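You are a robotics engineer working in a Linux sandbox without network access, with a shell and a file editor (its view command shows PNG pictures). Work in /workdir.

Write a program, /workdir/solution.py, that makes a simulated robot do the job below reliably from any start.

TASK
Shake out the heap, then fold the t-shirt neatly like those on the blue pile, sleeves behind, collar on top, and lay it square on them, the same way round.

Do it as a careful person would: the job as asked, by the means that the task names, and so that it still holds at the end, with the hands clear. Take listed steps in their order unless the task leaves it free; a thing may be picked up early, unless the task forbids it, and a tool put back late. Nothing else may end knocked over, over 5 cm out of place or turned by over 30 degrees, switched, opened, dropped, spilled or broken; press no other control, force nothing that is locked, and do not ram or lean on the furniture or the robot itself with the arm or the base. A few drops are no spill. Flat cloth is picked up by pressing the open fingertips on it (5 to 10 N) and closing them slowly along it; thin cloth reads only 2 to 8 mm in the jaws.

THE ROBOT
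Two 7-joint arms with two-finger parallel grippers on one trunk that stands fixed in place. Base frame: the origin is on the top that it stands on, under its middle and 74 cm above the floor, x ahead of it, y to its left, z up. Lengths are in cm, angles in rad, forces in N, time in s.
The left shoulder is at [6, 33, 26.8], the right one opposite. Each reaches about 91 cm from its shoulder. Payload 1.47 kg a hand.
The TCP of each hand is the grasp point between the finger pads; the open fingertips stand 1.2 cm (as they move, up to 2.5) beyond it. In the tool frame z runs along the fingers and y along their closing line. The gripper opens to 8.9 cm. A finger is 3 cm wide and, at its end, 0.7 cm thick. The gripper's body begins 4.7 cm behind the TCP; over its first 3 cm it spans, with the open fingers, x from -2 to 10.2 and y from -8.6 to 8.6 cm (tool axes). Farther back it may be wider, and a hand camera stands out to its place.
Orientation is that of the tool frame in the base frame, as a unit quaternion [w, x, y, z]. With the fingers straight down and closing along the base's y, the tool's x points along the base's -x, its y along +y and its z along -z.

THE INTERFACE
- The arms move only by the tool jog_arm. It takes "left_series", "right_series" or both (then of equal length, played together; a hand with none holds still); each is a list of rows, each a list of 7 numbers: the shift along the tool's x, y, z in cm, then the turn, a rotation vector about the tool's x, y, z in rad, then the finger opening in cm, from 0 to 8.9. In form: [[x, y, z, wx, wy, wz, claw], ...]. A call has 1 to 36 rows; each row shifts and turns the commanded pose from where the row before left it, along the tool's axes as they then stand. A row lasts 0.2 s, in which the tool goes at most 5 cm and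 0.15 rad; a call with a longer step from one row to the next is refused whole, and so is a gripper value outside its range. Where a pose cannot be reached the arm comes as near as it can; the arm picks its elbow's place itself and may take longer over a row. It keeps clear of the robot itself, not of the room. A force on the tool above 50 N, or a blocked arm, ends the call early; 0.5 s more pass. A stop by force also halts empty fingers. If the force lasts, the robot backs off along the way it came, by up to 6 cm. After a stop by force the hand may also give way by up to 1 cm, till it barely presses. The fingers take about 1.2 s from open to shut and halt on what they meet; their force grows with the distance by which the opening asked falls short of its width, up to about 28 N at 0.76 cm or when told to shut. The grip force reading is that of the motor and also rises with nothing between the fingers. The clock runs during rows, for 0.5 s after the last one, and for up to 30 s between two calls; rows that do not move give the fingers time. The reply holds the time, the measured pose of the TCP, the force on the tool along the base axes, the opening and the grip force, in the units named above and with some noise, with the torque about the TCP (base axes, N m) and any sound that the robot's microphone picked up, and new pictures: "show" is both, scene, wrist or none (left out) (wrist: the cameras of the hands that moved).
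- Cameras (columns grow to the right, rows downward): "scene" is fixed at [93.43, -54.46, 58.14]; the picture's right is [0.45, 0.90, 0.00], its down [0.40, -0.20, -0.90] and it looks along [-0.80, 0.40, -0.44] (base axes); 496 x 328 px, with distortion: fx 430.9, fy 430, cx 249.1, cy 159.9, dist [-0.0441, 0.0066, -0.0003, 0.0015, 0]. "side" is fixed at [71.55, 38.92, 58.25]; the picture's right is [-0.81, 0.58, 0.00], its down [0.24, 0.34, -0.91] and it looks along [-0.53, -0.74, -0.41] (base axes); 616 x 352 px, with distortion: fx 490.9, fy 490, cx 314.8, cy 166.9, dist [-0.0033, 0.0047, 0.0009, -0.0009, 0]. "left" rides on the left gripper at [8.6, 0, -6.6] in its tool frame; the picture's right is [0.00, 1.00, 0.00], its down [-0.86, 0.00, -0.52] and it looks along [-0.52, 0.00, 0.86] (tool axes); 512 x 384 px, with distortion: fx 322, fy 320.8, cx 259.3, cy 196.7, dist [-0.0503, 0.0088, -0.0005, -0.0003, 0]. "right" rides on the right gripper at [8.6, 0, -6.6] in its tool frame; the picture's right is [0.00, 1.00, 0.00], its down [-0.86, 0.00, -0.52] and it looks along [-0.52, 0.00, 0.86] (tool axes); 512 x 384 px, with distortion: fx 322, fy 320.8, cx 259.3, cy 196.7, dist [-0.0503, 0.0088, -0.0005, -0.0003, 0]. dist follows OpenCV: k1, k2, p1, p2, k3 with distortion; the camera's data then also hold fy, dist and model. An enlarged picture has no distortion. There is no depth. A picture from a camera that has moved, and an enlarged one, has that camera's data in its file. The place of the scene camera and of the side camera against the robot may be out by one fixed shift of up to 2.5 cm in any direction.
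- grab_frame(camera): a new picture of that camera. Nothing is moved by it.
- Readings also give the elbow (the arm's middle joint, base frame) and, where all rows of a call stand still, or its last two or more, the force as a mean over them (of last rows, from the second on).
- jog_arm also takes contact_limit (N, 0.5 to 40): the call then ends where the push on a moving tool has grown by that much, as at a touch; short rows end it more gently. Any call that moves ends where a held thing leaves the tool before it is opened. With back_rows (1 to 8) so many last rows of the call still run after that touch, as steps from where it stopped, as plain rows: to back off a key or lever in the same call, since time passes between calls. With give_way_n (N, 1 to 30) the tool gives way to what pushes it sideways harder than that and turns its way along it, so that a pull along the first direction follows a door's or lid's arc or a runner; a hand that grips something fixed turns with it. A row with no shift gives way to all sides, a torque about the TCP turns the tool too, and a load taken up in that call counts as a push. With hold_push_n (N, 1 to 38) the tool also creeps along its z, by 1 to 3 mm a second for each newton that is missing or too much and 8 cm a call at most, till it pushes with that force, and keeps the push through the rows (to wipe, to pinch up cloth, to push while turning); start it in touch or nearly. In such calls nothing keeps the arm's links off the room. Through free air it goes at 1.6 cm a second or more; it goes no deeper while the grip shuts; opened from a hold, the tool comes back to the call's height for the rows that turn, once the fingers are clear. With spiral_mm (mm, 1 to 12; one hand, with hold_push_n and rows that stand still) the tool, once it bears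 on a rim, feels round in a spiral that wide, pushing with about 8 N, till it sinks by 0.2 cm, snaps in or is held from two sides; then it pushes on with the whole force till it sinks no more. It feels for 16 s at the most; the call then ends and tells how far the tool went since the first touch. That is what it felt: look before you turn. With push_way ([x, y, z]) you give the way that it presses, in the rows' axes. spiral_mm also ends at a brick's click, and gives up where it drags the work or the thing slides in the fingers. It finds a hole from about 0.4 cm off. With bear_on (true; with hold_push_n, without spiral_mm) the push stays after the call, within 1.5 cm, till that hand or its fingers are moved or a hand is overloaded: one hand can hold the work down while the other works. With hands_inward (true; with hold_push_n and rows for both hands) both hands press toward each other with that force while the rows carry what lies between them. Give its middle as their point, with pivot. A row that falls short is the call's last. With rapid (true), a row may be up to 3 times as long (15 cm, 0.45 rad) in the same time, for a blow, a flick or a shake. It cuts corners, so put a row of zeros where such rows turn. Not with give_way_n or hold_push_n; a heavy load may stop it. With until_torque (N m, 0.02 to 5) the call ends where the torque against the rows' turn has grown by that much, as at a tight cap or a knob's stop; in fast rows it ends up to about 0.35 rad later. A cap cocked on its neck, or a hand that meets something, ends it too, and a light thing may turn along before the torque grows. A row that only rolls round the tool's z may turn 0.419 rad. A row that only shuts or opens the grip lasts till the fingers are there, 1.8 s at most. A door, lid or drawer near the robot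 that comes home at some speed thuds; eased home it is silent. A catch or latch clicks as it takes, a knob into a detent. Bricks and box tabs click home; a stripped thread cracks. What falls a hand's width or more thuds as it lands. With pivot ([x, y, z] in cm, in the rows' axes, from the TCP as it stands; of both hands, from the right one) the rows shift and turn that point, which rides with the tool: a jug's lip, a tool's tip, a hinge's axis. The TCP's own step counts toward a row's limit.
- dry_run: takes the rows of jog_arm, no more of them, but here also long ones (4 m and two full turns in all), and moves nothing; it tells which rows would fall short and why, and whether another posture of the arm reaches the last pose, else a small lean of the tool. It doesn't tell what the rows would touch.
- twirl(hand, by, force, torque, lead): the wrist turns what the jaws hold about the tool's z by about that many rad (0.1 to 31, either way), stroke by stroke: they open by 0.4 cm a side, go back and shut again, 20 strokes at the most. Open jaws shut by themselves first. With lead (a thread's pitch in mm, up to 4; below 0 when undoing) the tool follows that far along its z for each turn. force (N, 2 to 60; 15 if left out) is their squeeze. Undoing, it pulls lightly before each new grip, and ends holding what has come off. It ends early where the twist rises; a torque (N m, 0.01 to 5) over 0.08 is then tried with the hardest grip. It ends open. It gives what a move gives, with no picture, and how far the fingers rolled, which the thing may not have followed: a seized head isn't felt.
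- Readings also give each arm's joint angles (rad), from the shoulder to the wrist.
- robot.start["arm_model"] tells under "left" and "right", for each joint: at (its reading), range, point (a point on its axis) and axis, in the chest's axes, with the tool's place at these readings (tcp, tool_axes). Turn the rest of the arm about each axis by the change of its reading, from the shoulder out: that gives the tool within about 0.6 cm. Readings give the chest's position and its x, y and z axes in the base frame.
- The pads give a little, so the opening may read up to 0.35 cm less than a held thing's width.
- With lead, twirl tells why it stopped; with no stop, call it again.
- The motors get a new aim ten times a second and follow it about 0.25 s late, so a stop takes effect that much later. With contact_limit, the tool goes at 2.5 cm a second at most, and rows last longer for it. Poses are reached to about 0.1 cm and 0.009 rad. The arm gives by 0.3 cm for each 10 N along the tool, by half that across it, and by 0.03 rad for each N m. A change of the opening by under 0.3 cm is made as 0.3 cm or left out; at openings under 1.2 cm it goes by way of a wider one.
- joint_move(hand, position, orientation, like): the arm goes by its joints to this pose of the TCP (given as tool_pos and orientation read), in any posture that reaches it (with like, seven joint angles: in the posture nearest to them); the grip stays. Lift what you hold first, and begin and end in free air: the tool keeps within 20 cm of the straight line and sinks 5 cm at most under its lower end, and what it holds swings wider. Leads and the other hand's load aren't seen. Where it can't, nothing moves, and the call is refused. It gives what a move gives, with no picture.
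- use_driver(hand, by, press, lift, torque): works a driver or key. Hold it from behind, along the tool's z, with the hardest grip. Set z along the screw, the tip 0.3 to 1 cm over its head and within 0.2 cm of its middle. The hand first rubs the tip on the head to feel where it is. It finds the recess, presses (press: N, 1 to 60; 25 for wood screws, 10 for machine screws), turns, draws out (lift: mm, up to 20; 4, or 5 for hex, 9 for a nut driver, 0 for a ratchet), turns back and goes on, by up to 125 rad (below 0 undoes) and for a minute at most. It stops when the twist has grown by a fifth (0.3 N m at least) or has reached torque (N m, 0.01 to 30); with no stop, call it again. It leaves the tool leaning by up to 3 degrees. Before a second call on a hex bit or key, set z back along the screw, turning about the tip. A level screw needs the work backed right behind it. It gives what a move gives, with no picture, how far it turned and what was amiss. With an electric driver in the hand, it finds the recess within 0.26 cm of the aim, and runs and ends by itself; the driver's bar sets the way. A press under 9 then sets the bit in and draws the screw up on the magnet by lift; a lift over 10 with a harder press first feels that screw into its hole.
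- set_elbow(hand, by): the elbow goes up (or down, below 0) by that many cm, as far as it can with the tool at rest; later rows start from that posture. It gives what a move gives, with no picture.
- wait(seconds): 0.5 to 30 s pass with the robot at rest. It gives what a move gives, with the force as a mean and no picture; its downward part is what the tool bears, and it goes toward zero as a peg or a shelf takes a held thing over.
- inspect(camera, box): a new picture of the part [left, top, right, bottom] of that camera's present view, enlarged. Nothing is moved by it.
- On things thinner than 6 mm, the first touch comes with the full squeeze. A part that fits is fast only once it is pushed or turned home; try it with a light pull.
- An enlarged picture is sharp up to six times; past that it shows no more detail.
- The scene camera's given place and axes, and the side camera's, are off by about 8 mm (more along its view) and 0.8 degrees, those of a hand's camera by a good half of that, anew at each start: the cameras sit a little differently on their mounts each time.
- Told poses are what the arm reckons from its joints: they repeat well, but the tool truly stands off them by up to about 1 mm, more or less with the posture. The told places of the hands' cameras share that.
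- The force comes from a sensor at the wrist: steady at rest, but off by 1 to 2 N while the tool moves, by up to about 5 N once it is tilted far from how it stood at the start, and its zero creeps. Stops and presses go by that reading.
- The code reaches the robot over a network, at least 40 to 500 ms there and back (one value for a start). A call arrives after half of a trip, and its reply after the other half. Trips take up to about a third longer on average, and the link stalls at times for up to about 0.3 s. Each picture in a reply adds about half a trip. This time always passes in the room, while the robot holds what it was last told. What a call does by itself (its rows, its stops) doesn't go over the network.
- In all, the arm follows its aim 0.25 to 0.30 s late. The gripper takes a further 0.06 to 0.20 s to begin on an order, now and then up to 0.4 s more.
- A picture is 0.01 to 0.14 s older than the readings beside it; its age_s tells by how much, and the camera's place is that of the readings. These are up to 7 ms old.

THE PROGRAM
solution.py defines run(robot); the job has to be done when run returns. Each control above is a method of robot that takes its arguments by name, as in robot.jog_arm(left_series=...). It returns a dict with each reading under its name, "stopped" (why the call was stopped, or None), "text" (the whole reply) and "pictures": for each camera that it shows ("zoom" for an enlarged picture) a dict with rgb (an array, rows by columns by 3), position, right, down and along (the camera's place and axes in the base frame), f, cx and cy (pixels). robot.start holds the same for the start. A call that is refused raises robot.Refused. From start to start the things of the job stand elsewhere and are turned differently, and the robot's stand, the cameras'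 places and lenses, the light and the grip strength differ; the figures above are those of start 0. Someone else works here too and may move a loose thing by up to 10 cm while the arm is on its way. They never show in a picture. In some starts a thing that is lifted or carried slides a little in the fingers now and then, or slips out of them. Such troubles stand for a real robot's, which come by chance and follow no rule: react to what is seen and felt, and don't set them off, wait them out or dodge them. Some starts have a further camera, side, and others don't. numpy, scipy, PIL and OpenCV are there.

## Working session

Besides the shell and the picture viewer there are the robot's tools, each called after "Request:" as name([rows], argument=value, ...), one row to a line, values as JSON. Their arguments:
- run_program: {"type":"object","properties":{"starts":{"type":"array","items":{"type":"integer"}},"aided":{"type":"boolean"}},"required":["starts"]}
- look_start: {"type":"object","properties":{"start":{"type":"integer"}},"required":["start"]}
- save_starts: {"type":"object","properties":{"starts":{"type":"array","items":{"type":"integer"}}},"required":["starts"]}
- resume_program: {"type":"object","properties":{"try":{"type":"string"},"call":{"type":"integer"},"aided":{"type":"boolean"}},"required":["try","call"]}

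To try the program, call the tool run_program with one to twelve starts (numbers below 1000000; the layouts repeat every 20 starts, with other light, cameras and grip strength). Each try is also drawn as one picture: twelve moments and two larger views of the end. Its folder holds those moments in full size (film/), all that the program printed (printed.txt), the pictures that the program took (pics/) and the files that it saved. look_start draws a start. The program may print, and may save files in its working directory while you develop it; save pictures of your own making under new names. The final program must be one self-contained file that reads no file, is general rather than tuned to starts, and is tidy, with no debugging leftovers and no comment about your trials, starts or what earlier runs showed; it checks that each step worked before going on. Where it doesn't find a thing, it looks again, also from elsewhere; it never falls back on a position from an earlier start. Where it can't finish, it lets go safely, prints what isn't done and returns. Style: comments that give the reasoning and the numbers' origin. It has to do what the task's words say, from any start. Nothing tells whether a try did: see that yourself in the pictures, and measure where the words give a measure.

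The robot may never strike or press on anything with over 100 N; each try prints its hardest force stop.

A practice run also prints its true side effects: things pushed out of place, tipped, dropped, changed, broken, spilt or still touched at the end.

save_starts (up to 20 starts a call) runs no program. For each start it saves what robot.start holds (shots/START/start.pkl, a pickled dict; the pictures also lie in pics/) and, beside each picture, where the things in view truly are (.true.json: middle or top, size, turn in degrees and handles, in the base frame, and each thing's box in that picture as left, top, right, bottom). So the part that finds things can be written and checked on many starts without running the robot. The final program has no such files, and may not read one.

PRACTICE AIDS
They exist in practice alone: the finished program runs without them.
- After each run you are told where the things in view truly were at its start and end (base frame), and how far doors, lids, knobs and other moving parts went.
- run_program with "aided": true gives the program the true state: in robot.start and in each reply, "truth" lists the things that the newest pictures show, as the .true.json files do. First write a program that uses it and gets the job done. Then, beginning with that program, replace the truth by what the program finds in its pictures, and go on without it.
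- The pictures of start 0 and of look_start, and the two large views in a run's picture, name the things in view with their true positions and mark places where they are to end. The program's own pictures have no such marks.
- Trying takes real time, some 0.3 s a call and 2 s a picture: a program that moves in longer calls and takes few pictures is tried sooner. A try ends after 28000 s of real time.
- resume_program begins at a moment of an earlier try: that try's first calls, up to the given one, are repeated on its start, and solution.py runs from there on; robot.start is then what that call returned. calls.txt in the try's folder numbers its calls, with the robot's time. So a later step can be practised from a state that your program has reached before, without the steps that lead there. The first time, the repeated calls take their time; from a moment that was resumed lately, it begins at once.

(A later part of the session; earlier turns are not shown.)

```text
   31 5 attempt/shake_out/take_partner/lay_out/release/call ik 0.0 0 pan 37 gap 13 pole 27 dq 0.06 j7 0.6 [ 56 -15  23] [ 60 -40  18]
   32 17 attempt/shake_out/take_partner/take_corner/find_corner/look/call ik 0.0 0 pan 34 gap 14 pole 12 dq 0.15 j7 1.9 [ 29 -18  36] [ 60 -40  18]
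Traceback (most recent call last):
  File "/workdir/dev/mock2.py", line 88, in <module>
    j.settle(); j.attempt()
                ~~~~~~~~~^^
  File "<string>", line 1171, in attempt
  File "<string>", line 1040, in cross_fold
  File "<string>", line 264, in stretch
  File "<string>", line 216, in go
  File "<string>", line 233, in call
  File "/workdir/dev/mock2.py", line 45, in jog_arm
    if 'stretch' in F and np.linalg.norm(s.P['left'][0]-s.P['right'][0])>{86:SEQ[s.k][0],52:45}.get(F['stretch']['most'],40.5): why='as much as was asked'; s.k+=F['stretc
                                                                             ~~~^^^^^
IndexError: list index out of range
=== look
14
seen [299, 55]
0
seen [269, 46]
2
seen [210, 44]
8
seen [210, 48]
=== R
14
   calls 72 t 229
0
   calls 72 t 231
2
   calls 72 t 228
8
   calls 72 t 229
=== RX
14
   23 5 attempt/shake_out/take_partner/lay_out/release/call ik 0 0.0 pan 122 gap 14 pole 32 dq 0.08 j7 1.2 [52 11 18] [ 54 -15  23]
   calls 90 t 292
0
   23 5 attempt/shake_out/take_partner/lay_out/release/call ik 0 0.0 pan 122 gap 14 pole 32 dq 0.08 j7 1.2 [52 11 18] [ 54 -15  23]
   calls 90 t 295
2
   23 5 attempt/shake_out/take_partner/lay_out/release/call ik 0 0.0 pan 134 gap 14 pole 32 dq 0.08 j7 1.2 [52 11 18] [ 54 -15  23]
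   calls 90 t 291
8
   23 5 attempt/shake_out/take_partner/lay_out/release/call ik 0 0.0 pan 134 gap 14 pole 32 dq 0.08 j7 1.2 [52  9 18] [ 52 -17  23]
   calls 90 t 292
=== LX
14
   22 28 attempt/shake_out/take_partner/lay_out/call ik 0.0 0.0 pan 11 gap 16 pole 22 dq 0.19 j7 2.3 [ 58 -16  11] [ 63 -41  18]
   24 14 attempt/shake_out/take_partner/take_corner/find_corner/look/call ik 0.0 0 pan 33 gap 14 pole 13 dq 0.17 j7 1.7 [ 31 -19  36] [ 63 -41  18]
   calls 90 t 287
0
   22 28 attempt/shake_out/take_partner/lay_out/call ik 0.0 0.0 pan 12 gap 16 pole 21 dq 0.19 j7 2.1 [ 58 -16  11] [ 63 -41  18]
   24 14 attempt/shake_out/take_partner/take_corner/find_corner/look/call ik 0.0 0 pan 33 gap 12 pole 13 dq 0.17 j7 1.7 [ 31 -19  36] [ 63 -41  18]
   25 9 attempt/shake_out/take_partner/take_corner/pinch/call ik 0.0 0 pan 133 gap 13 pole 15 dq 0.11 j7 1.7 [ 37 -24   7] [ 63 -41  18]
   calls 90 t 287
2
   36 18 attempt/shake_out/take_partner/hold_out/call ik 0.0 0.0 pan 25 gap 21 pole 18 dq 0.49 j7 1.7 [33 -1 68] [ 33 -37  68]
   calls 90 t 289
8
   35 5 attempt/shake_out/take_lowest/take_corner/pinch/call ik 0 0.0 pan 137 gap 39 pole 13 dq 0.02 j7 0.1 [59 12 43] [37 -7  3]
   calls 90 t 291
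=== LH
14
   23 5 attempt/shake_out/take_partner/lay_out/release/call ik 0 0.0 pan 122 gap 13 pole 32 dq 0.08 j7 1.2 [52 11 18] [ 54 -14  23]
Traceback (most recent call last):
  File "/workdir/dev/mock2.py", line 88, in <module>
    j.settle(); j.attempt()
                ~~~~~~~~~^^
  File "<string>", line 1171, in attempt
  File "<string>", line 1040, in cross_fold
  File "<string>", line 264, in stretch
  File "<string>", line 216, in go
  File "<string>", line 233, in call
  File "/workdir/dev/mock2.py", line 45, in jog_arm
    if 'stretch' in F and np.linalg.norm(s.P['left'][0]-s.P['right'][0])>{86:SEQ[s.k][0],52:45}.get(F['stretch']['most'],40.5): why='as much as was asked'; s.k+=F['stretc
                                                                             ~~~^^^^^
IndexError: list index out of range
=== RH
14
   22 27 attempt/shake_out/take_partner/lay_out/call ik 0.0 0.0 pan 12 gap 15 pole 22 dq 0.20 j7 2.3 [ 56 -15  11] [ 60 -40  18]
   23 5 attempt/shake_out/take_partner/lay_out/release/call ik 0.0 0 pan 37 gap 13 pole 27 dq 0.06 j7 0.6 [ 56 -15  23] [ 60 -40  18]
   24 17 attempt/shake_out/take_partner/take_corner/find_corner/look/call ik 0.0 0 pan 34 gap 14 pole 12 dq 0.15 j7 1.9 [ 29 -18  36] [ 60 -40  18]
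Traceback (most recent call last):
  File "/workdir/dev/mock2.py", line 88, in <module>
    j.settle(); j.attempt()
                ~~~~~~~~~^^
  File "<string>", line 1171, in attempt
  File "<string>", line 1040, in cross_fold
  File "<string>", line 264, in stretch
  File "<string>", line 216, in go
  File "<string>", line 233, in call
  File "/workdir/dev/mock2.py", line 45, in jog_arm
    if 'stretch' in F and np.linalg.norm(s.P['left'][0]-s.P['right'][0])>{86:SEQ[s.k][0],52:45}.get(F['stretch']['most'],40.5): why='as much as was asked'; s.k+=F['stretc
                                                                             ~~~^^^^^
IndexError: list index out of range
=== RG
14
[ 36.23128439 -53.16630669  41.90108718]
0
[ 36.23735576 -53.16412019  41.90507256]
2
[ 36.22619655 -53.16615984  41.90057516]
8
[ 36.2272721  -53.1665286   41.90068365]
=== LG
14
[52.00170955 21.99868648 36.00345832]
0
[51.99324384 22.00294219 36.00089791]
2
[52.00349805 21.99871629 35.99822734]
8
[51.9987818  22.00059549 36.00099619]
1
```

```bash
cd /workdir/dev; ls; cp -r m m_026; wc -l m/*.py; cat mk; cat tail.py
```

```text
acts.py
armk.py
base.py
c1.py
c2.py
dbg.py
e1.py
e2.py
e3.py
e4.py
e5.py
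e6.py
e7.py
e8.py
e9.py
exp23.py
h1.py
h2.py
hk.py
hm.py
ids.py
kin.py
lamp.py
m
m_014
m_016
m_018
m_020
m_021
m_022
m_024
m_025
m_025b
main.py
maps.py
mk
mock.py
mock2.py
old
p1.py
p2.py
p3.py
pk.py
pv.py
see.py
sn.py
t1.py
t10.py
t2.py
t20.py
t21.py
t3.py
t4.py
t5.py
t6.py
t7.py
t8.py
t9.py
tail.py
  278 m/1_move.py
  118 m/2_see.py
  261 m/3_plan.py
  550 m/4_job.py
 1207 total
#!/bin/bash
cd /workdir/dev; cat m/*.py > main.py; cat main.py "$@" > ../solution.py


import time, traceback, builtins, os
_w0 = time.time(); _job = [None]
def say(*a):
    j = _job[0]; r = j.last
    with open("log.txt", "a") as f:
        builtins.print("[t %.1f w %.0f]" % (r["t"], time.time() - _w0), *a, "|", *["%s %s o%.2f" % (h[0], np.round(j.pos(h)).astype(int).tolist(), r[h + "_opening"]) for h in HANDS], "q3", *[round(r[h + "_joint angles"][2], 1) for h in HANDS], file=f)
def print(*a):
    s = " ".join(map(str, a))
    for x, y in (("The hands hold the t-shirt", "span"), (" apart.", ""), ("this went wrong", "Starting again"), ("The cross fold lies", "crossed"), ("from the hem; the shoulders are", "miss"), (" off their line.", ""), ("The collar lies", "collar"), ("from the pile's; the edges are within", "out")):
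        s = s.replace(x, y)
    if s.startswith("The pile lies"):
        d = _job[0].desk; return say("pile", np.round(d.pile(0, 49), 1), round(np.degrees(d.pile.collar) - 90, 1), round(d.top, 2))
    say(s)
_init = Job.__init__
def _in(self, robot):
    _job[0] = self; _init(self, robot)
Job.__init__ = _in
def _snap(self, h):
    r = self.robot.grab_frame(camera=h)
    for t in r.get("truth", []):
        if t["name"] == "blue t-shirt":
            say("T", h[0], t["own_corners"], t["neck"], t["lies_open"], t["top_z"])
    return r["pictures"][h]
Arms.snap = _snap
_pinch = Job.pinch
def _pn(self, spots, part, *a, **k):
    out = _pinch(self, spots, part, *a, **k); say("pinched", part, *["%s %.2f" % (h[0], self.last[h + "_opening"]) for h in spots]); return out
Job.pinch = _pn
_neck = neckline
def neckline(view, q):
    out = _neck(view, q)
    if q is _job[0].desk.pile: say("final", out)
    return out
_go = Arms.go
def _capped(self, *a, **k):
    if self.last["t"] > CAP: raise RuntimeError("dev time cap")
    return _go(self, *a, **k)
Arms.go = _capped
CAP = 340
_run = run
def run(robot):
    try:
        _run(robot)
    except Exception:
        say("CRASH", "cap" if _job[0].last["t"] > CAP else traceback.format_exc()[-700:])
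```

```bash
cd /workdir/dev; cat m/1_move.py m/2_see.py
```

```text
"""Shakes out a heaped t-shirt, folds it like those on the blue pile and lays it square on them.

A heap's shape cannot be read, but a hanging t-shirt's is known, so the work goes from corner to corner:

1. One hand takes what sticks out of the heap farthest, as a rule a sleeve, lifts the t-shirt and shakes it.
2. The lowest point is then the hem's opposite corner. It is laid on the table, where the other hand takes it.
3. Stretched between these two, the t-shirt hangs with its other sleeve lowest; that is taken in the same way.
4. Held by both sleeves, it is laid down hem first, and taken by the hem's two ends.
5. It is laid out flat and lifted by the line of the cross fold: the lower half folds behind.
6. It is lifted by the line of one side fold: that sleeve folds behind. Laid on the pile with the other sleeve
   first and the body drawn back over it, it gets its second side fold and ends with the collar on top.

Each step is checked, by the fingers' opening, by the hands' span or in a picture. If one fails, the work begins
again from the corner that is still held, or from the table. Only the hands' cameras are used, because their places
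are known best. Lengths are in cm, angles in rad, places in the base frame.
"""
import cv2
import numpy as np
from scipy import ndimage
from scipy.spatial.transform import Rotation, Slerp

# ----------------------------------------------------------------------------------------------------- Moving

HANDS = ("left", "right")
SIDE = {"left": 1, "right": -1}
OTHER = {"left": "right", "right": "left"}
UP = np.array([0.0, 0.0, 1.0])

# From the robot's description.
SHOULDER = {"left": np.array([6.0, 33.0, 26.8]), "right": np.array([6.0, -33.0, 26.8])}
OPEN = 8.9
CAM_AT = np.array([8.6, 0.0, -6.6])
CAM_TILT = np.arctan2(0.52, 0.86)

# From the arm model: the wrist lies 24.7 behind the TCP and 7.6 toward the shoulder. Upper arm and forearm add up
# to 64.4; at 61 the elbow is still bent enough to move smoothly.
WRIST_BEHIND, WRIST_ASIDE, ARM_LENGTH = 24.7, 7.6, 61.0


class Trouble(Exception):
    """A step did not work."""


def unit(v):
    v = np.asarray(v, float)
    return v / (np.linalg.norm(v) + 1e-12)


def heading(a):
    return np.stack([np.cos(a), np.sin(a)], -1)


def angle(v):
    return float(np.arctan2(v[1], v[0]))


def wrap(a, period=2 * np.pi):
    return (a + period / 2) % period - period / 2


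def lift3(xy, z):
    """The points above xy at height z."""
    xy = np.asarray(xy, float)[..., :2]
    return np.concatenate([xy, np.broadcast_to(np.asarray(z, float)[..., None], xy.shape[:-1] + (1,))], -1)


def distance(h, p):
    """The level distance from this hand's shoulder."""
    return np.linalg.norm(np.asarray(p, float)[..., :2] - SHOULDER[h][:2], axis=-1)


def outward(h, p):
    return angle(np.asarray(p, float)[:2] - SHOULDER[h][:2])


def leaning(lean):
    return Rotation.from_rotvec([lean[1], -lean[0], 0.0]).as_matrix()


def hand_frame(yaw, lean):
    """Fingers down with the camera on the side yaw, then raised toward the level vector lean by its length."""
    c, s = np.cos(yaw), np.sin(yaw)
    return leaning(lean) @ np.array([[c, s, 0], [s, -c, 0], [0, 0, -1.0]])


def yaw_and_lean(R):
    lean = unit(R[:2, 2]) * np.arccos(np.clip(-R[2, 2], -1, 1))
    return angle(leaning(lean).T @ R[:, 0]), lean


def reaching(h, p, lean, way=None):
    """The lean, with as much more (outward, or nearer to the line way) as brings the wrist within the arm's length."""
    out = heading(outward(h, p))
    way = out if way is None else unit(out + 2 * (out @ way) * way)
    leans = lean + np.arange(0, 2.4, 0.01)[:, None] * way
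    turns = Rotation.from_rotvec(np.c_[leans[:, 1], -leans[:, 0], np.zeros(len(leans))])
    far = np.linalg.norm(p + turns.apply(WRIST_BEHIND * UP - WRIST_ASIDE * lift3(out, 0.0)) - SHOULDER[h], axis=1)
    return leans[np.argmax(far <= max(ARM_LENGTH, far.min()))]


def tucked(h, p):
    """A lamp leans over the left shoulder from behind. When that hand is high and within 46 of its shoulder, fingers
    that point back keep the wrist out, and so the elbow in front of the lamp."""
    lean = np.clip((46 - distance(h, p)) / 24, 0, 0.7) * np.clip((p[2] - 12) / 20, 0, 1) * (h == "left")
    return -lean * heading(outward(h, p))


def easy_yaw(h, p, yaw, period=np.pi):
    """Of the turns that close the same way, the one nearest the middle of the wrist's range."""
    return outward(h, p) + wrap(yaw - outward(h, p), period)


def tip_reach(opening):
    """How far the fingertips stand beyond the TCP. They swing on links of 5.5: 1.2 when open, 2.5 when shut."""
    return 1.2 + np.sqrt(5.5 ** 2 - (3.55 - (OPEN - opening) / 2) ** 2) - 4.2


def to(p=None, yaw=None, lean=None, claw=None, way=None):
    """A hand's aim; what is left out stays as it is."""
    return dict(p=None if p is None else np.asarray(p, float), yaw=yaw, claw=claw, way=way,
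                lean=None if lean is None else np.asarray(lean, float))


def eye_at(eye, yaw, back=0.0):
    """The aim that puts the hand's camera at eye, looking down and by the angle back toward the hand's side."""
    lean = (CAM_TILT - back) * heading(yaw)
    return to(np.asarray(eye, float) - hand_frame(yaw, lean) @ CAM_AT, yaw, lean, OPEN)


def path(h, start, aim, shares):
    """The poses at these shares of the straight way to aim. With no lean asked, the hand leans as its reach needs."""
    p0, R0, claw, yaw0 = start
    lean0 = yaw_and_lean(R0)[1]
    p1, yaw1, lean1, claw = (old if aim[key] is None else aim[key] for key, old in
                             (("p", p0), ("yaw", yaw0), ("lean", lean0), ("claw", claw)))
    free = aim["p"] is not None and aim["lean"] is None
    p, yaw = p0 + np.outer(shares, p1 - p0), yaw0 + shares * (yaw1 - yaw0)
    if free:
        leans = lean0 + np.outer(shares * (2 - shares), tucked(h, p1) - lean0)
    else:
        leans = lean0 + np.outer(shares, lean1 - lean0)
    if free or np.linalg.norm(p1 - p0) > 0.01:
        leans = [lean0] + [reaching(h, at, lean, aim["way"]) for at, lean in zip(p[1:], leans[1:])]
    return p, Rotation.from_matrix([hand_frame(*pose) for pose in zip(yaw, leans)]), claw, yaw


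class Arms:
    """Moves given in the base frame, and the robot's last readings."""

    def __init__(self, robot):
        self.robot = robot
        self.last = robot.start
        self.claw = {h: min(OPEN, self.last[h + "_opening"]) for h in HANDS}
        # A yaw is counted on through whole turns, so that no move winds the wrist up.
        self.yaw = {h: self.read_yaw(h) for h in HANDS}

    def pos(self, h):
        return np.array(self.last[h + "_tool_pos"], float)

    def rot(self, h):
        w, x, y, z = self.last[h + "_orientation"]
        return Rotation.from_quat([x, y, z, w]).as_matrix()

    def lean(self, h):
        return yaw_and_lean(self.rot(h))[1]

    def read_yaw(self, h):
        return easy_yaw(h, self.pos(h), yaw_and_lean(self.rot(h))[0], 2 * np.pi)

    def span(self):
        return float(np.linalg.norm(self.pos("left") - self.pos("right")))

    def holds(self, h):
        """Shut jaws read 0 when empty, and 0.2 or more with cloth in them."""
        return self.claw[h] == 0.0 and self.last[h + "_opening"] > 0.1

    def tracks(self, legs):
        """The poses, row by row, through the legs. A leg maps hands to aims; "v" is its cm a row, "n" its least
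        number of rows, and with "calm" it starts and ends softly. Turns stay under the rows' limits too."""
        hands = [h for h in HANDS if any(h in leg for leg in legs)]
        tracks = {h: [(self.pos(h), self.rot(h), self.claw[h], self.yaw[h] + wrap(self.read_yaw(h) - self.yaw[h]))]
                  for h in hands}
        steps = np.linspace(0, 1, 25)
        for leg in legs:
            shares = (1 - np.cos(np.pi * steps)) / 2 if "calm" in leg else steps
            paths = {h: path(h, tracks[h][-1], leg.get(h, to()), shares) for h in hands}
            v = leg.get("v", 4.5)
            rows = np.full(len(steps) - 1, leg.get("n", 1) / (len(steps) - 1))
            for p, R, _, _ in paths.values():
                rows = np.maximum(rows, np.linalg.norm(np.diff(p, axis=0), axis=1).max() / v)
                rows = np.maximum(rows, (R[:-1].inv() * R[1:]).magnitude() / (0.4 if v > 5 else 0.125))
            rows = np.r_[0, np.cumsum(rows)]
            at = np.interp(np.linspace(0, rows[-1], int(np.ceil(rows[-1] - 1e-3)) + 1)[1:], rows, steps)
            for h, (p, R, claw, yaw) in paths.items():
                tracks[h] += zip(np.transpose([np.interp(at, steps, c) for c in p.T]), Slerp(steps, R)(at).as_matrix(),
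                                 [claw] * len(at), np.interp(at, steps, yaw))
        return {h: track[1:] for h, track in tracks.items()}

    def go(self, *legs, **how):
        """Plays the legs, 36 rows a call, and checks that the arms arrived with what they held.
        True if a contact_limit ended them."""
        tracks = self.tracks(legs)
        held = [h for h in HANDS if self.holds(h)]
        most = 3 if how.get("rapid") else 1
        for i in range(0, len(next(iter(tracks.values()))), 36):
            series = {}
            for h, track in tracks.items():
                p, R, rows = self.pos(h), self.rot(h), []
                for p1, R1, self.claw[h], self.yaw[h] in track[i:i + 36]:
                    shift, turn = R.T @ (p1 - p), Rotation.from_matrix(R.T @ R1).as_rotvec()
                    shift = shift / max(1, np.linalg.norm(shift) / (4.98 * most))
                    turn = turn / max(1, np.linalg.norm(turn) / (0.149 * most))
                    rows.append([*shift, *turn, self.claw[h]])
                    p, R = p + R @ shift, R @ Rotation.from_rotvec(turn).as_matrix()
                series[h + "_series"] = np.round(rows, 4).tolist()
            self.call(self.robot.jog_arm, **series, **how)
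            why = self.last["stopped"] or ""
            if why:
                self.yaw.update({h: self.read_yaw(h) for h in tracks})
            if "left the tool" in why or any(self.claw[h] == 0.0 and not self.holds(h) for h in held):
                raise Trouble("the cloth slipped out of the fingers")
            if "as much as was asked" in why:
                return True
            if why:
                raise Trouble(why)
        for h, track in tracks.items():
            if "hold_push_n" not in how and np.linalg.norm(track[-1][0] - self.pos(h)) > 3.0:
                raise Trouble("the %s arm fell short of its aim" % h)
        return False

    def call(self, control, **arguments):
        try:
            self.last = control(**arguments)
        except self.robot.Refused as refusal:
            raise Trouble(str(refusal)) from None

    def glide(self, aims):
        """Carries hanging cloth without setting it swinging: 13 rows are about two of its periods."""
        self.go({**aims, "calm": True, "n": 13}, {"n": 2})

    def swing(self, h, aim):
        """Goes by the joints, into the plain posture: the elbow above the line from shoulder to wrist."""
        R = hand_frame(aim["yaw"], aim["lean"])
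        out = outward(h, aim["p"] - WRIST_BEHIND * R[:, 2])
        x, y, z, w = Rotation.from_matrix(R).as_quat().tolist()
        self.call(self.robot.joint_move, hand=h, position=aim["p"].tolist(), orientation=[w, x, y, z],
                  like=[-SIDE[h] * out, 0.0, 0.0, 1.6, 0.0, 1.3, SIDE[h] * float(wrap(aim["yaw"] - out))])
        self.yaw[h] = aim["yaw"]

    def untwist(self, h):
        """The elbow drifts sideways over many moves, toward the other arm or the lamp. Past 1 rad it is put back."""
        if abs(self.last[h + "_joint angles"][2]) > 1.0:
            try:
                self.swing(h, to(self.pos(h), self.yaw[h], self.lean(h)))
            except Trouble as trouble:
                print("The %s arm keeps its posture: %s." % (h, trouble))

    def snap(self, h):
        return self.robot.grab_frame(camera=h)["pictures"][h]

    def stretch(self, most, force):
        """Draws the hands apart till the cloth between them pulls with that force. Gives their span."""
        d = unit(self.pos("left") - self.pos("right")) * (most - self.span()) / 2
        self.go({**{h: to(self.pos(h) + SIDE[h] * d) for h in HANDS}, "v": 0.5}, contact_limit=force)
        return self.span()

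    def shake(self, hands, nod=0.39):
        """Two quick strokes down and up. The left hand nods on the way down, by what one rapid row allows, so that
        its wrist stays out and its elbow does not swing back toward the lamp."""
        up = {h: to(self.pos(h), lean=self.lean(h)) for h in hands}
        down = {h: to(self.pos(h) - 11 * UP, lean=self.lean(h) - (h == "left") * nod * heading(outward(h, self.pos(h))))
                for h in hands}
        self.go(*[{**down, "v": 14}, {"n": 1}, {**up, "v": 14}, {"n": 1}] * 2, rapid=True)

    def release(self, hands):
        """Opens, then rises off the cloth; only a little where the hand is high already."""
        self.go({h: to(claw=4.0) for h in hands},
                {**{h: to(self.pos(h) + np.clip(60 - self.pos(h)[2], 4, 12) * UP) for h in hands}, "v": 3.5})


# ----------------------------------------------------------------------------------------------------- Seeing

# All masks and maps lie on one grid over the table, 4 cells to the cm, which covers what the arms reach.
PX = 4.0
ORIGIN = np.array([-20.0, -70.0])
GRID = np.stack(np.meshgrid(ORIGIN[0] + np.arange(460) / PX, ORIGIN[1] + np.arange(560) / PX), -1)


def project(pic, P):
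    """The pixels at which points appear, by OpenCV's lens model. Far outside the picture that model folds back."""
    d = np.asarray(P, float) - pic["position"]
    depth = np.maximum(d @ pic["along"], 1e-3)
    x, y = np.clip(d @ pic["right"] / depth, -1.6, 1.6), np.clip(d @ pic["down"] / depth, -1.6, 1.6)
    k1, k2, p1, p2, k3 = pic.get("dist", np.zeros(5))
    r2 = x * x + y * y
    g = 1 + r2 * (k1 + r2 * (k2 + r2 * k3))
    return np.stack([pic["cx"] + pic["f"] * (x * g + 2 * p1 * x * y + p2 * (r2 + 2 * x * x)),
                     pic["cy"] + pic.get("fy", pic["f"]) * (y * g + p1 * (r2 + 2 * y * y) + 2 * p2 * x * y)], -1)


def disc(radius):
    n = 2 * int(round(radius * PX)) + 1
    return cv2.getStructuringElement(cv2.MORPH_ELLIPSE, (n, n))


def opened(mask, radius):
    return cv2.morphologyEx(mask.astype(np.uint8), cv2.MORPH_OPEN, disc(radius)) > 0


def grown(mask, radius):
    return cv2.dilate(mask.astype(np.uint8), disc(radius)) > 0


def depth_in(mask):
    """The distance to the mask's border, positive inside."""
    m = mask.astype(np.uint8)
    return (cv2.distanceTransform(m, cv2.DIST_L2, 5) - cv2.distanceTransform(1 - m, cv2.DIST_L2, 5)) / PX


def sample(field, xy):
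    ij = (np.asarray(xy, float)[..., :2] - ORIGIN) * PX
    values = ndimage.map_coordinates(field.astype(np.float32), ij.reshape(-1, 2).T[::-1], order=1, mode="nearest")
    return values.reshape(ij.shape[:-1])


def blobs(mask, least):
    """The mask's parts of at least that many square cm, the largest first."""
    n, labels, stats, _ = cv2.connectedComponentsWithStats(mask.astype(np.uint8))
    order = sorted(range(1, n), key=lambda i: -stats[i, 4])
    return [ndimage.binary_fill_holes(labels == i) for i in order if stats[i, 4] >= least * PX * PX]


def outline(mask):
    found, _ = cv2.findContours(mask.astype(np.uint8), cv2.RETR_EXTERNAL, cv2.CHAIN_APPROX_NONE)
    return max(found, key=cv2.contourArea)[:, 0] / PX + ORIGIN


def hull(points):
    mask = np.zeros(GRID.shape[:2], np.uint8)
    corners = cv2.convexHull(np.asarray(points, np.float32))[:, 0]
    cv2.fillPoly(mask, [np.round((corners - ORIGIN) * PX * 16).astype(np.int32)], 1, shift=4)
    return mask > 0


class TopView:
    """A hand camera's picture, redrawn on the grid for things at height z.

    The tint is blue less red, over the brightness, so it hardly depends on the light: about 0.3 for the cloth,
    0 for the table and -0.25 for the floor. The limits lie between these, with room for a colour cast."""

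    def __init__(self, pic, z):
        self.pic, self.z = pic, z
        rgb = pic["rgb"]
        c = cv2.GaussianBlur(rgb.astype(np.float32), (0, 0), 0.7)
        # The open fingers hide part of the picture: two boxes in the tool frame, and 14 pixels round them.
        clear = np.ones(rgb.shape[:2], np.uint8)
        for side in (1, -1):
            box = np.array([(a, side * b, d) for a in (-1.5, 1.5) for b in (4.45, 7.0) for d in (-3.5, 1.2)]) - CAM_AT
            ahead = box @ [-np.sin(CAM_TILT), 0, np.cos(CAM_TILT)]
            below = box @ [-np.cos(CAM_TILT), 0, -np.sin(CAM_TILT)]
            finger = np.c_[pic["cx"] + pic["f"] * box[:, 1] / ahead, pic["cy"] + pic["f"] * below / ahead]
            cv2.fillConvexPoly(clear, cv2.convexHull(finger.astype(np.int32)), 0)
        clear = cv2.erode(clear, np.ones((29, 29), np.uint8))
        uv = project(pic, lift3(GRID, z)).astype(np.float32)
        self.rgb, self.tint, clear = (cv2.remap(image, uv[..., 0], uv[..., 1], cv2.INTER_LINEAR) for image in
                                      (rgb, (c[..., 2] - c[..., 0]) / (c.sum(-1) + 30), clear.astype(np.float32)))
        self.seen = clear > 0.99
        self.blue = (self.tint > 0.11) & self.seen

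    def shown_at(self, xy, z):
        """Where a point at another height appears in this view."""
        eye = self.pic["position"]
        return eye[:2] + (xy - eye[:2]) * (eye[2] - self.z) / (eye[2] - z)


def table_top(views):
    """The table, or None: it is pale and colourless, or covered with blue cloth, where the floor is brown."""
    pale = np.any([v.seen & ((v.tint > -0.085) & (v.rgb.max(-1) > 110) | v.blue) for v in views], 0)
    floor = np.any([v.seen & (v.tint < -0.11) for v in views], 0)
    tops = blobs(opened(pale & ~floor, 1.5), 1000)
    return hull(outline(tops[0])) if tops else None


def tip_way(mask, tip):
    """The way that a corner points, from the last 6 cm of it."""
    return unit(tip - GRID[mask & (np.linalg.norm(GRID - tip, axis=-1) < 6)].mean(0))


def tips(mask):
    """The points of the outline that stick out of the cloth's bulk, the farthest first. A sleeve is under 12 wide
    where it ends, so a disc of radius 6 does not enter it."""
    bulk = opened(mask, min(6.0, 0.7 * depth_in(mask).max()))
    rim = outline(mask)
    out = -sample(depth_in(bulk), rim)
    peaks = np.flatnonzero(out == ndimage.maximum_filter1d(out, int(12 * PX), mode="wrap"))
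    return rim[peaks[np.argsort(-out[peaks])]]
```

```bash
cd /workdir/dev; cat m/3_plan.py
```

```text
# The t-shirt's pattern, as measured on it: u runs across from its middle, v from the hem to the back of the neck at
# 64. The body is 48 wide and a sleeve ends at (35.5, 56). TOP_EDGE is the line of neck and shoulder.
NECK = 64.0
TOP_EDGE = [(0, 64.4), (4, 64.8), (7.3, 66.2), (9, 65.0), (11, 64.3), (14, 63.4), (17, 62.3), (20, 61.1)]
# Those on the pile are folded to 28 by 36. That puts the side folds at u = +-HALF and the cross fold at v = FOLD.
HALF = 14.2
FOLD = 29.8


def top_edge(half):
    u = np.arange(-half, half + 0.1, 0.5)
    return np.c_[u, np.interp(np.abs(u), *np.transpose(TOP_EDGE))]


def segment(a, b):
    return np.linspace(a, b, int(np.hypot(*np.subtract(a, b))) + 1)


# The outline of the pile's top face, which lies a little inside its rounded folds.
PILE = np.vstack([top_edge(13.0), segment((13.85, 62), (13.85, 32)), segment((12, 30.8), (-12, 30.8)),
                  segment((-13.85, 32), (-13.85, 62))])


class Place:
    """Where the pattern lies: the back of its neck, and the way from hem to collar. It may hold many at once.
    A place also serves as a track to lay cloth on: the cloth first touches at neck, and is drawn away from up."""

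    def __init__(self, neck, collar):
        self.neck, self.collar = np.asarray(neck, float), collar
        self.up = heading(collar)
        self.across = heading(collar - np.pi / 2)

    def __call__(self, u, v):
        return self.neck + u * self.across + (v - NECK) * self.up

    def of(self, points):
        return np.array([self(u, v) for u, v in points])

    def beyond(self, left, s):
        """The point s along the track, and so much to the robot's left of it."""
        return self(left * np.sign(self.across[..., 1:]), NECK - s)


def best_place(cost, xs, ys, collars):
    x, y, a = np.meshgrid(xs, ys, collars, indexing="ij")
    places = Place(np.c_[x.ravel(), y.ravel()], a.ravel())
    costs = cost(places)
    i = np.argmin(costs)
    return Place(places.neck[i], places.collar[i]), float(costs[i])


def fit(mask, unsure, points, guess, play, turn):
    """The place near guess at which the pattern's points lie best on the mask's border, and their mean miss.
    A point counts 2 at most, and 0.7 where the border cannot be seen: worse than a hit, better than a miss."""
    miss = np.where(unsure, 0.7, np.minimum(np.abs(depth_in(mask)), 2.0))
    steps = np.linspace(-1, 1, 21)
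    for scale in (1.0, 0.15):
        guess, cost = best_place(lambda q: sample(miss, q.of(points)).mean(0), guess.neck[0] + scale * play * steps,
                                 guess.neck[1] + scale * play * steps, guess.collar + scale * turn * steps)
    return guess, cost


def straight_edge(cloth, q):
    """The straight edge at which the cloth begins on the track q, as a place at its middle, and its half length."""
    u, s = np.arange(-32, 32.1, 0.5), np.arange(-12, 14, 0.1)
    covered = sample(cloth, q(u[:, None, None], NECK - s[:, None])) > 0.5
    begins = np.where(covered.any(1), s[covered.argmax(1)], 99.0)
    lines = [(a, b) for a in s[5::2] for b in np.arange(-0.25, 0.25, 0.01)]
    a, b = min(lines, key=lambda line: np.minimum(np.abs(begins - line[0] - line[1] * u), 1.0).sum())
    on_line = u[np.abs(begins - a - b * u) < 1.0]
    if len(on_line) < 20:
        raise Trouble("the cloth does not lie with a straight edge")
    middle = (on_line[0] + on_line[-1]) / 2
    return Place(q(middle, NECK - a - b * middle), q.collar - np.arctan(b)), (on_line[-1] - on_line[0]) / 2


def near_edge(cloth, q):
    """The outline where the track q begins, from the cloth's corner on the robot's left to that on its right."""
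    parts = blobs(cloth & hull([q.beyond(u, s) for u in (-36, 36) for s in (-16, 18)]), 150)
    if not parts:
        raise Trouble("the cloth did not land where it was laid")
    rim = outline(parts[0])
    left, right = (np.argmax(rim @ (q.beyond(s, -1) - q.neck)) for s in (1, -1))
    rim = np.roll(rim, -left, axis=0)
    right = (right - left) % len(rim)
    return max((rim[:right + 1], rim[right:][::-1]), key=lambda part: part.mean(0) @ q.up)


def neckline(view, q):
    """How far from its place in q the front's neckline lies, as (u, v); None if it does not show.

    The collar's seam is a thin dark arc that comes down to v = 56.8 on the front only. It is 3 to 5 % darker than
    the cloth beside it, the weave and soft creases under 1 %; three quarters of the arc must be over 1.6 %."""
    u, v = np.meshgrid(np.arange(-16, 16, 0.125), np.arange(48, 70, 0.125), indexing="ij")
    at = project(view.pic, lift3(q(u[..., None], v[..., None]), view.z)).astype(np.float32)
    light = np.log(cv2.remap(view.pic["rgb"][..., 2].astype(np.float32), at[..., 0], at[..., 1], cv2.INTER_LINEAR) + 5)
    dark = cv2.GaussianBlur(light, (0, 0), 6) - cv2.GaussianBlur(light, (0, 0), 1.5)
    du, dv, bend, x = np.meshgrid(np.arange(-4, 4.1, 0.25), np.arange(-4, 3.1, 0.25), np.arange(0.08, 0.135, 0.01),
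                                  np.arange(-6, 6.1, 0.25), indexing="ij")
    along = ndimage.map_coordinates(dark, [(x + du + 16) * 8, (56.8 + dv + bend * x * x - 48) * 8], order=1)
    clear = np.percentile(along, 25, axis=-1)
    best = np.unravel_index(np.argmax(clear), clear.shape)
    return np.array([du[best][0], dv[best][0]]) if clear[best] > 0.016 else None


# --------------------------------------------------------------------------------------------------- Planning

# How far along its track a t-shirt is drawn before a hand lets go: enough to bare a corner or the hem, and
# little enough to stay on the table.
LAID = 27.0


def short(have, want):
    return np.maximum(want - have, 0.0) ** 2


class Desk:
    """The table, the pile on it, and the best place for each step.

    The table is hardly larger than the t-shirt, so each step's place is sought anew. Its cost is the sum of the
    squares of all that it falls short by, in cm: of room for the cloth and of easy reach for the hands. The points
    that are tested are those of the pattern and of the step's own path."""

    def __init__(self, table, pile, top):
        # The trunk and the two arms stand on the table, on feet of these radii.
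        stands = np.linalg.norm(GRID, axis=-1) < 5.5
        for h in HANDS:
            stands |= distance(h, GRID) < 7.0
        self.table, self.pile, self.top = table, pile, top
        self.inside = depth_in(table)
        self.off_stands = -depth_in(stands)
        self.off_pile = -depth_in(hull(pile.of(PILE)))
        # The room round each point: on the bare table, and on any level face, the pile's top too.
        self.free = np.minimum(np.minimum(self.off_pile, self.inside + 0.5), self.off_stands - 3.0)
        self.level = np.maximum(self.free, -self.off_pile)

    def floor(self, p, margin=0.0):
        """The height of what lies under p, or within the margin of it."""
        return self.top if sample(self.off_pile, p) < margin else 0.0

    def pile_in(self, view):
        """Where the pile shows in this view, with its sides."""
        rim = self.pile.of(PILE)
        return grown(hull(np.vstack([view.shown_at(rim, 0.0), view.shown_at(rim, self.top)])), 1.5)

    def shirt_in(self, view):
        """The blue cloth that is not the pile."""
        parts = blobs(opened(view.blue & ~self.pile_in(view), 0.3), 15)
        return np.any(parts, 0) if parts else np.zeros_like(view.blue)

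    def unsure(self, view):
        """Where the cloth's border in this view may be that of the pile, the picture or the table."""
        return self.pile_in(view) | grown(~view.seen, 1.0) | (self.inside < 1.5)

    def near_hand(self):
        """The hand at the collar's end in the last lay. With the pile straight beside the left arm the right one
        reaches across under it; with the pile turned by over 20 degrees the arms work side by side."""
        return "right" if self.pile.up[1] < 0.35 else "left"

    def bare(self, p, room):
        """Cloth that is to be found and pinched needs bare table round it."""
        return short(sample(self.free, p), room)

    def borne(self, p):
        """Other cloth may lie on the pile, and hang a little over the table's edge."""
        return 0.3 * short(sample(self.inside, p), 0.0) + short(sample(self.off_stands, p), 2.0)

    @staticmethod
    def low(h, p, least=24.0, most=67.0):
        """On the table a hand stands upright from 24 to 67 off its shoulder, and is clear of the trunk beyond 22."""
        return (short(distance(h, p), least) + short(most, distance(h, p))
                + short(np.linalg.norm(p, axis=-1), 22.0) + short(p[..., 0], 16.0))

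    def high(self, h, p, least=24.0, most=62.0):
        """A raised hand leans, so its wrist needs more room to the trunk. The left one also keeps from the lamp,
        which reaches farther over it where the robot stands turned to the table, as the pile shows."""
        room = np.maximum(np.interp(self.pile.up[1], [0.1, 0.6], [28.0, 12.0]), 0.5 * p[..., 0] - 4.0)
        return 0.3 * (short(distance(h, p), least) + short(most, distance(h, p)) + 3 * short(p[..., 0], 17.0)
                      + 3 * short(np.linalg.norm(p, axis=-1), 26.0)
                      + (h == "left") * (0.5 * short(room, p[..., 1]) + short(distance(h, p), 27.0)))

    @staticmethod
    def choose(cost, middle, most):
        """The cheapest place before the robot whose way is within most degrees of middle."""
        return best_place(lambda q: cost(q) + 0.005 * (np.degrees(q.collar) - middle) ** 2, np.arange(0, 56.0),
                          np.arange(-45, 21.0), np.radians(np.arange(middle - most, middle + most + 1, 4)))[0]

    def for_tip(self, holder):
        """The track for one hand. Its fingers are to point along it, because the rest of the cloth hangs to the
        side that they point to, and so lands behind the lowest corner and not on it."""
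        def cost(q):
            start, end = q.beyond(0, -4), q.beyond(SIDE[holder] * 17, 26)
            pointing = ((SHOULDER[holder][:2] - start) * q.up).sum(-1) / np.maximum(distance(holder, start), 1.0)
            return (self.bare(q.neck, 13.0) + self.bare(q.beyond(0, 14), 8.0) + self.borne(end)
                    + self.low(OTHER[holder], q.neck, 28, 58) + self.high(holder, start, 28, 56)
                    + self.high(holder, end, 30, 66) + 400 * short(pointing, 0.45)
                    + 3 * short(start[:, 0], 30.0) + short(-q.neck[:, 1], 4.0))
        return self.choose(cost, 180, 40)

    def for_holding(self):
        """Where both hands can draw apart by the t-shirt's whole diagonal."""
        def cost(q):
            return short(q.neck[:, 0], 30.0) + self.high("left", q.beyond(46, 0), 0) + sum(
                self.high(h, q.beyond(s * 38, 0), 28, 46) + 0.3 * self.bare(q.beyond(s * 13, 0), 8.0)
                for h, s in SIDE.items())
        return self.choose(cost, 180, 16)

    def laying(self, q, hands, ends, dropping):
        """The cost of a lay with both hands, which start at hands and end at ends to the left of the track."""
        cost = self.borne(q.beyond(0, 18))
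        for h in HANDS:
            cost = cost + self.high(h, q.beyond(hands[h], -3), 20) + 0.5 * self.high(h, q.beyond(hands[h], 16), 20, 72)
            if h in dropping:
                end = q.beyond(ends[h], LAID)
                cost = cost + self.low(h, end) + 0.5 * short(sample(self.inside, end), 6.0)
            else:
                cost = cost + self.high(h, q.beyond(ends[h], LAID - 2), 20, 72)
        return cost

    def for_corner(self, hands, ends, taker):
        def cost(q):
            return (self.bare(q.neck, 11.0) + self.bare(q.beyond(0, 8), 8.0)
                    + short(sample(self.off_pile, q.neck), 12.0) + sum(self.low(h, q.neck, 26, 62) for h in HANDS)
                    + self.laying(q, hands, ends, [taker]))
        return self.choose(cost, 180, 32)

    def for_hem(self, hands, ends):
        def cost(q):
            return self.laying(q, hands, ends, HANDS) + self.bare(q.neck, 10.0) + sum(
                3 * self.bare(q.beyond(s * 21, 2), 6.0) + 2 * self.low(h, q.beyond(s * 21, 0))
                + self.borne(q.beyond(s * 21, 16)) for h, s in SIDE.items())
        return self.choose(cost, 180, 28)

    def for_fold_line(self):
        def cost(q):
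            total = 0.0
            for h, s in SIDE.items():
                spot = q.beyond(s * 19, NECK - FOLD)
                total = (total + 3 * short(sample(self.level, spot), 5.0) + self.low(h, spot)
                         + self.high(h, q.beyond(s * 22, 16), 19) + self.low(h, q.beyond(s * 22, NECK - 4), 24, 72)
                         + self.borne(q.beyond(s * 22, 18))
                         + 0.1 * short(sample(self.inside, q.beyond(s * 15, NECK)), -5.0))
            return total
        return self.choose(cost, 180, 48)

    def for_cross_fold(self):
        """Beside the pile and nearly the same way round, with the line of the outer side fold on the bare table."""
        near = self.near_hand()

        def cost(q):
            a, b = q(-HALF, 56), q(-HALF, FOLD + 2)
            total = (self.bare(a, 8.0) + self.bare(b, 8.0) + self.low(near, a, 26) + self.low(OTHER[near], b, 26)
                     + sum(self.bare(q(u, v), 3.0) for u, v in ((-20, FOLD), (0, FOLD), (14, 63)))
                     + self.borne(q(0, 68)))
            for h, s in SIDE.items():
                total = (total + 0.4 * self.high(h, q(s * 21, 66), 20) + self.low(h, q(s * 21, FOLD - 3), 24, 70)
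                         + self.borne(q(s * 24, 60)) + self.borne(q(s * 24, FOLD)) + 0.3 * self.borne(q(s * 33, 52)))
            return total
        return self.choose(cost, np.clip(np.degrees(self.pile.collar) % 360, 150, 210), 20)
```

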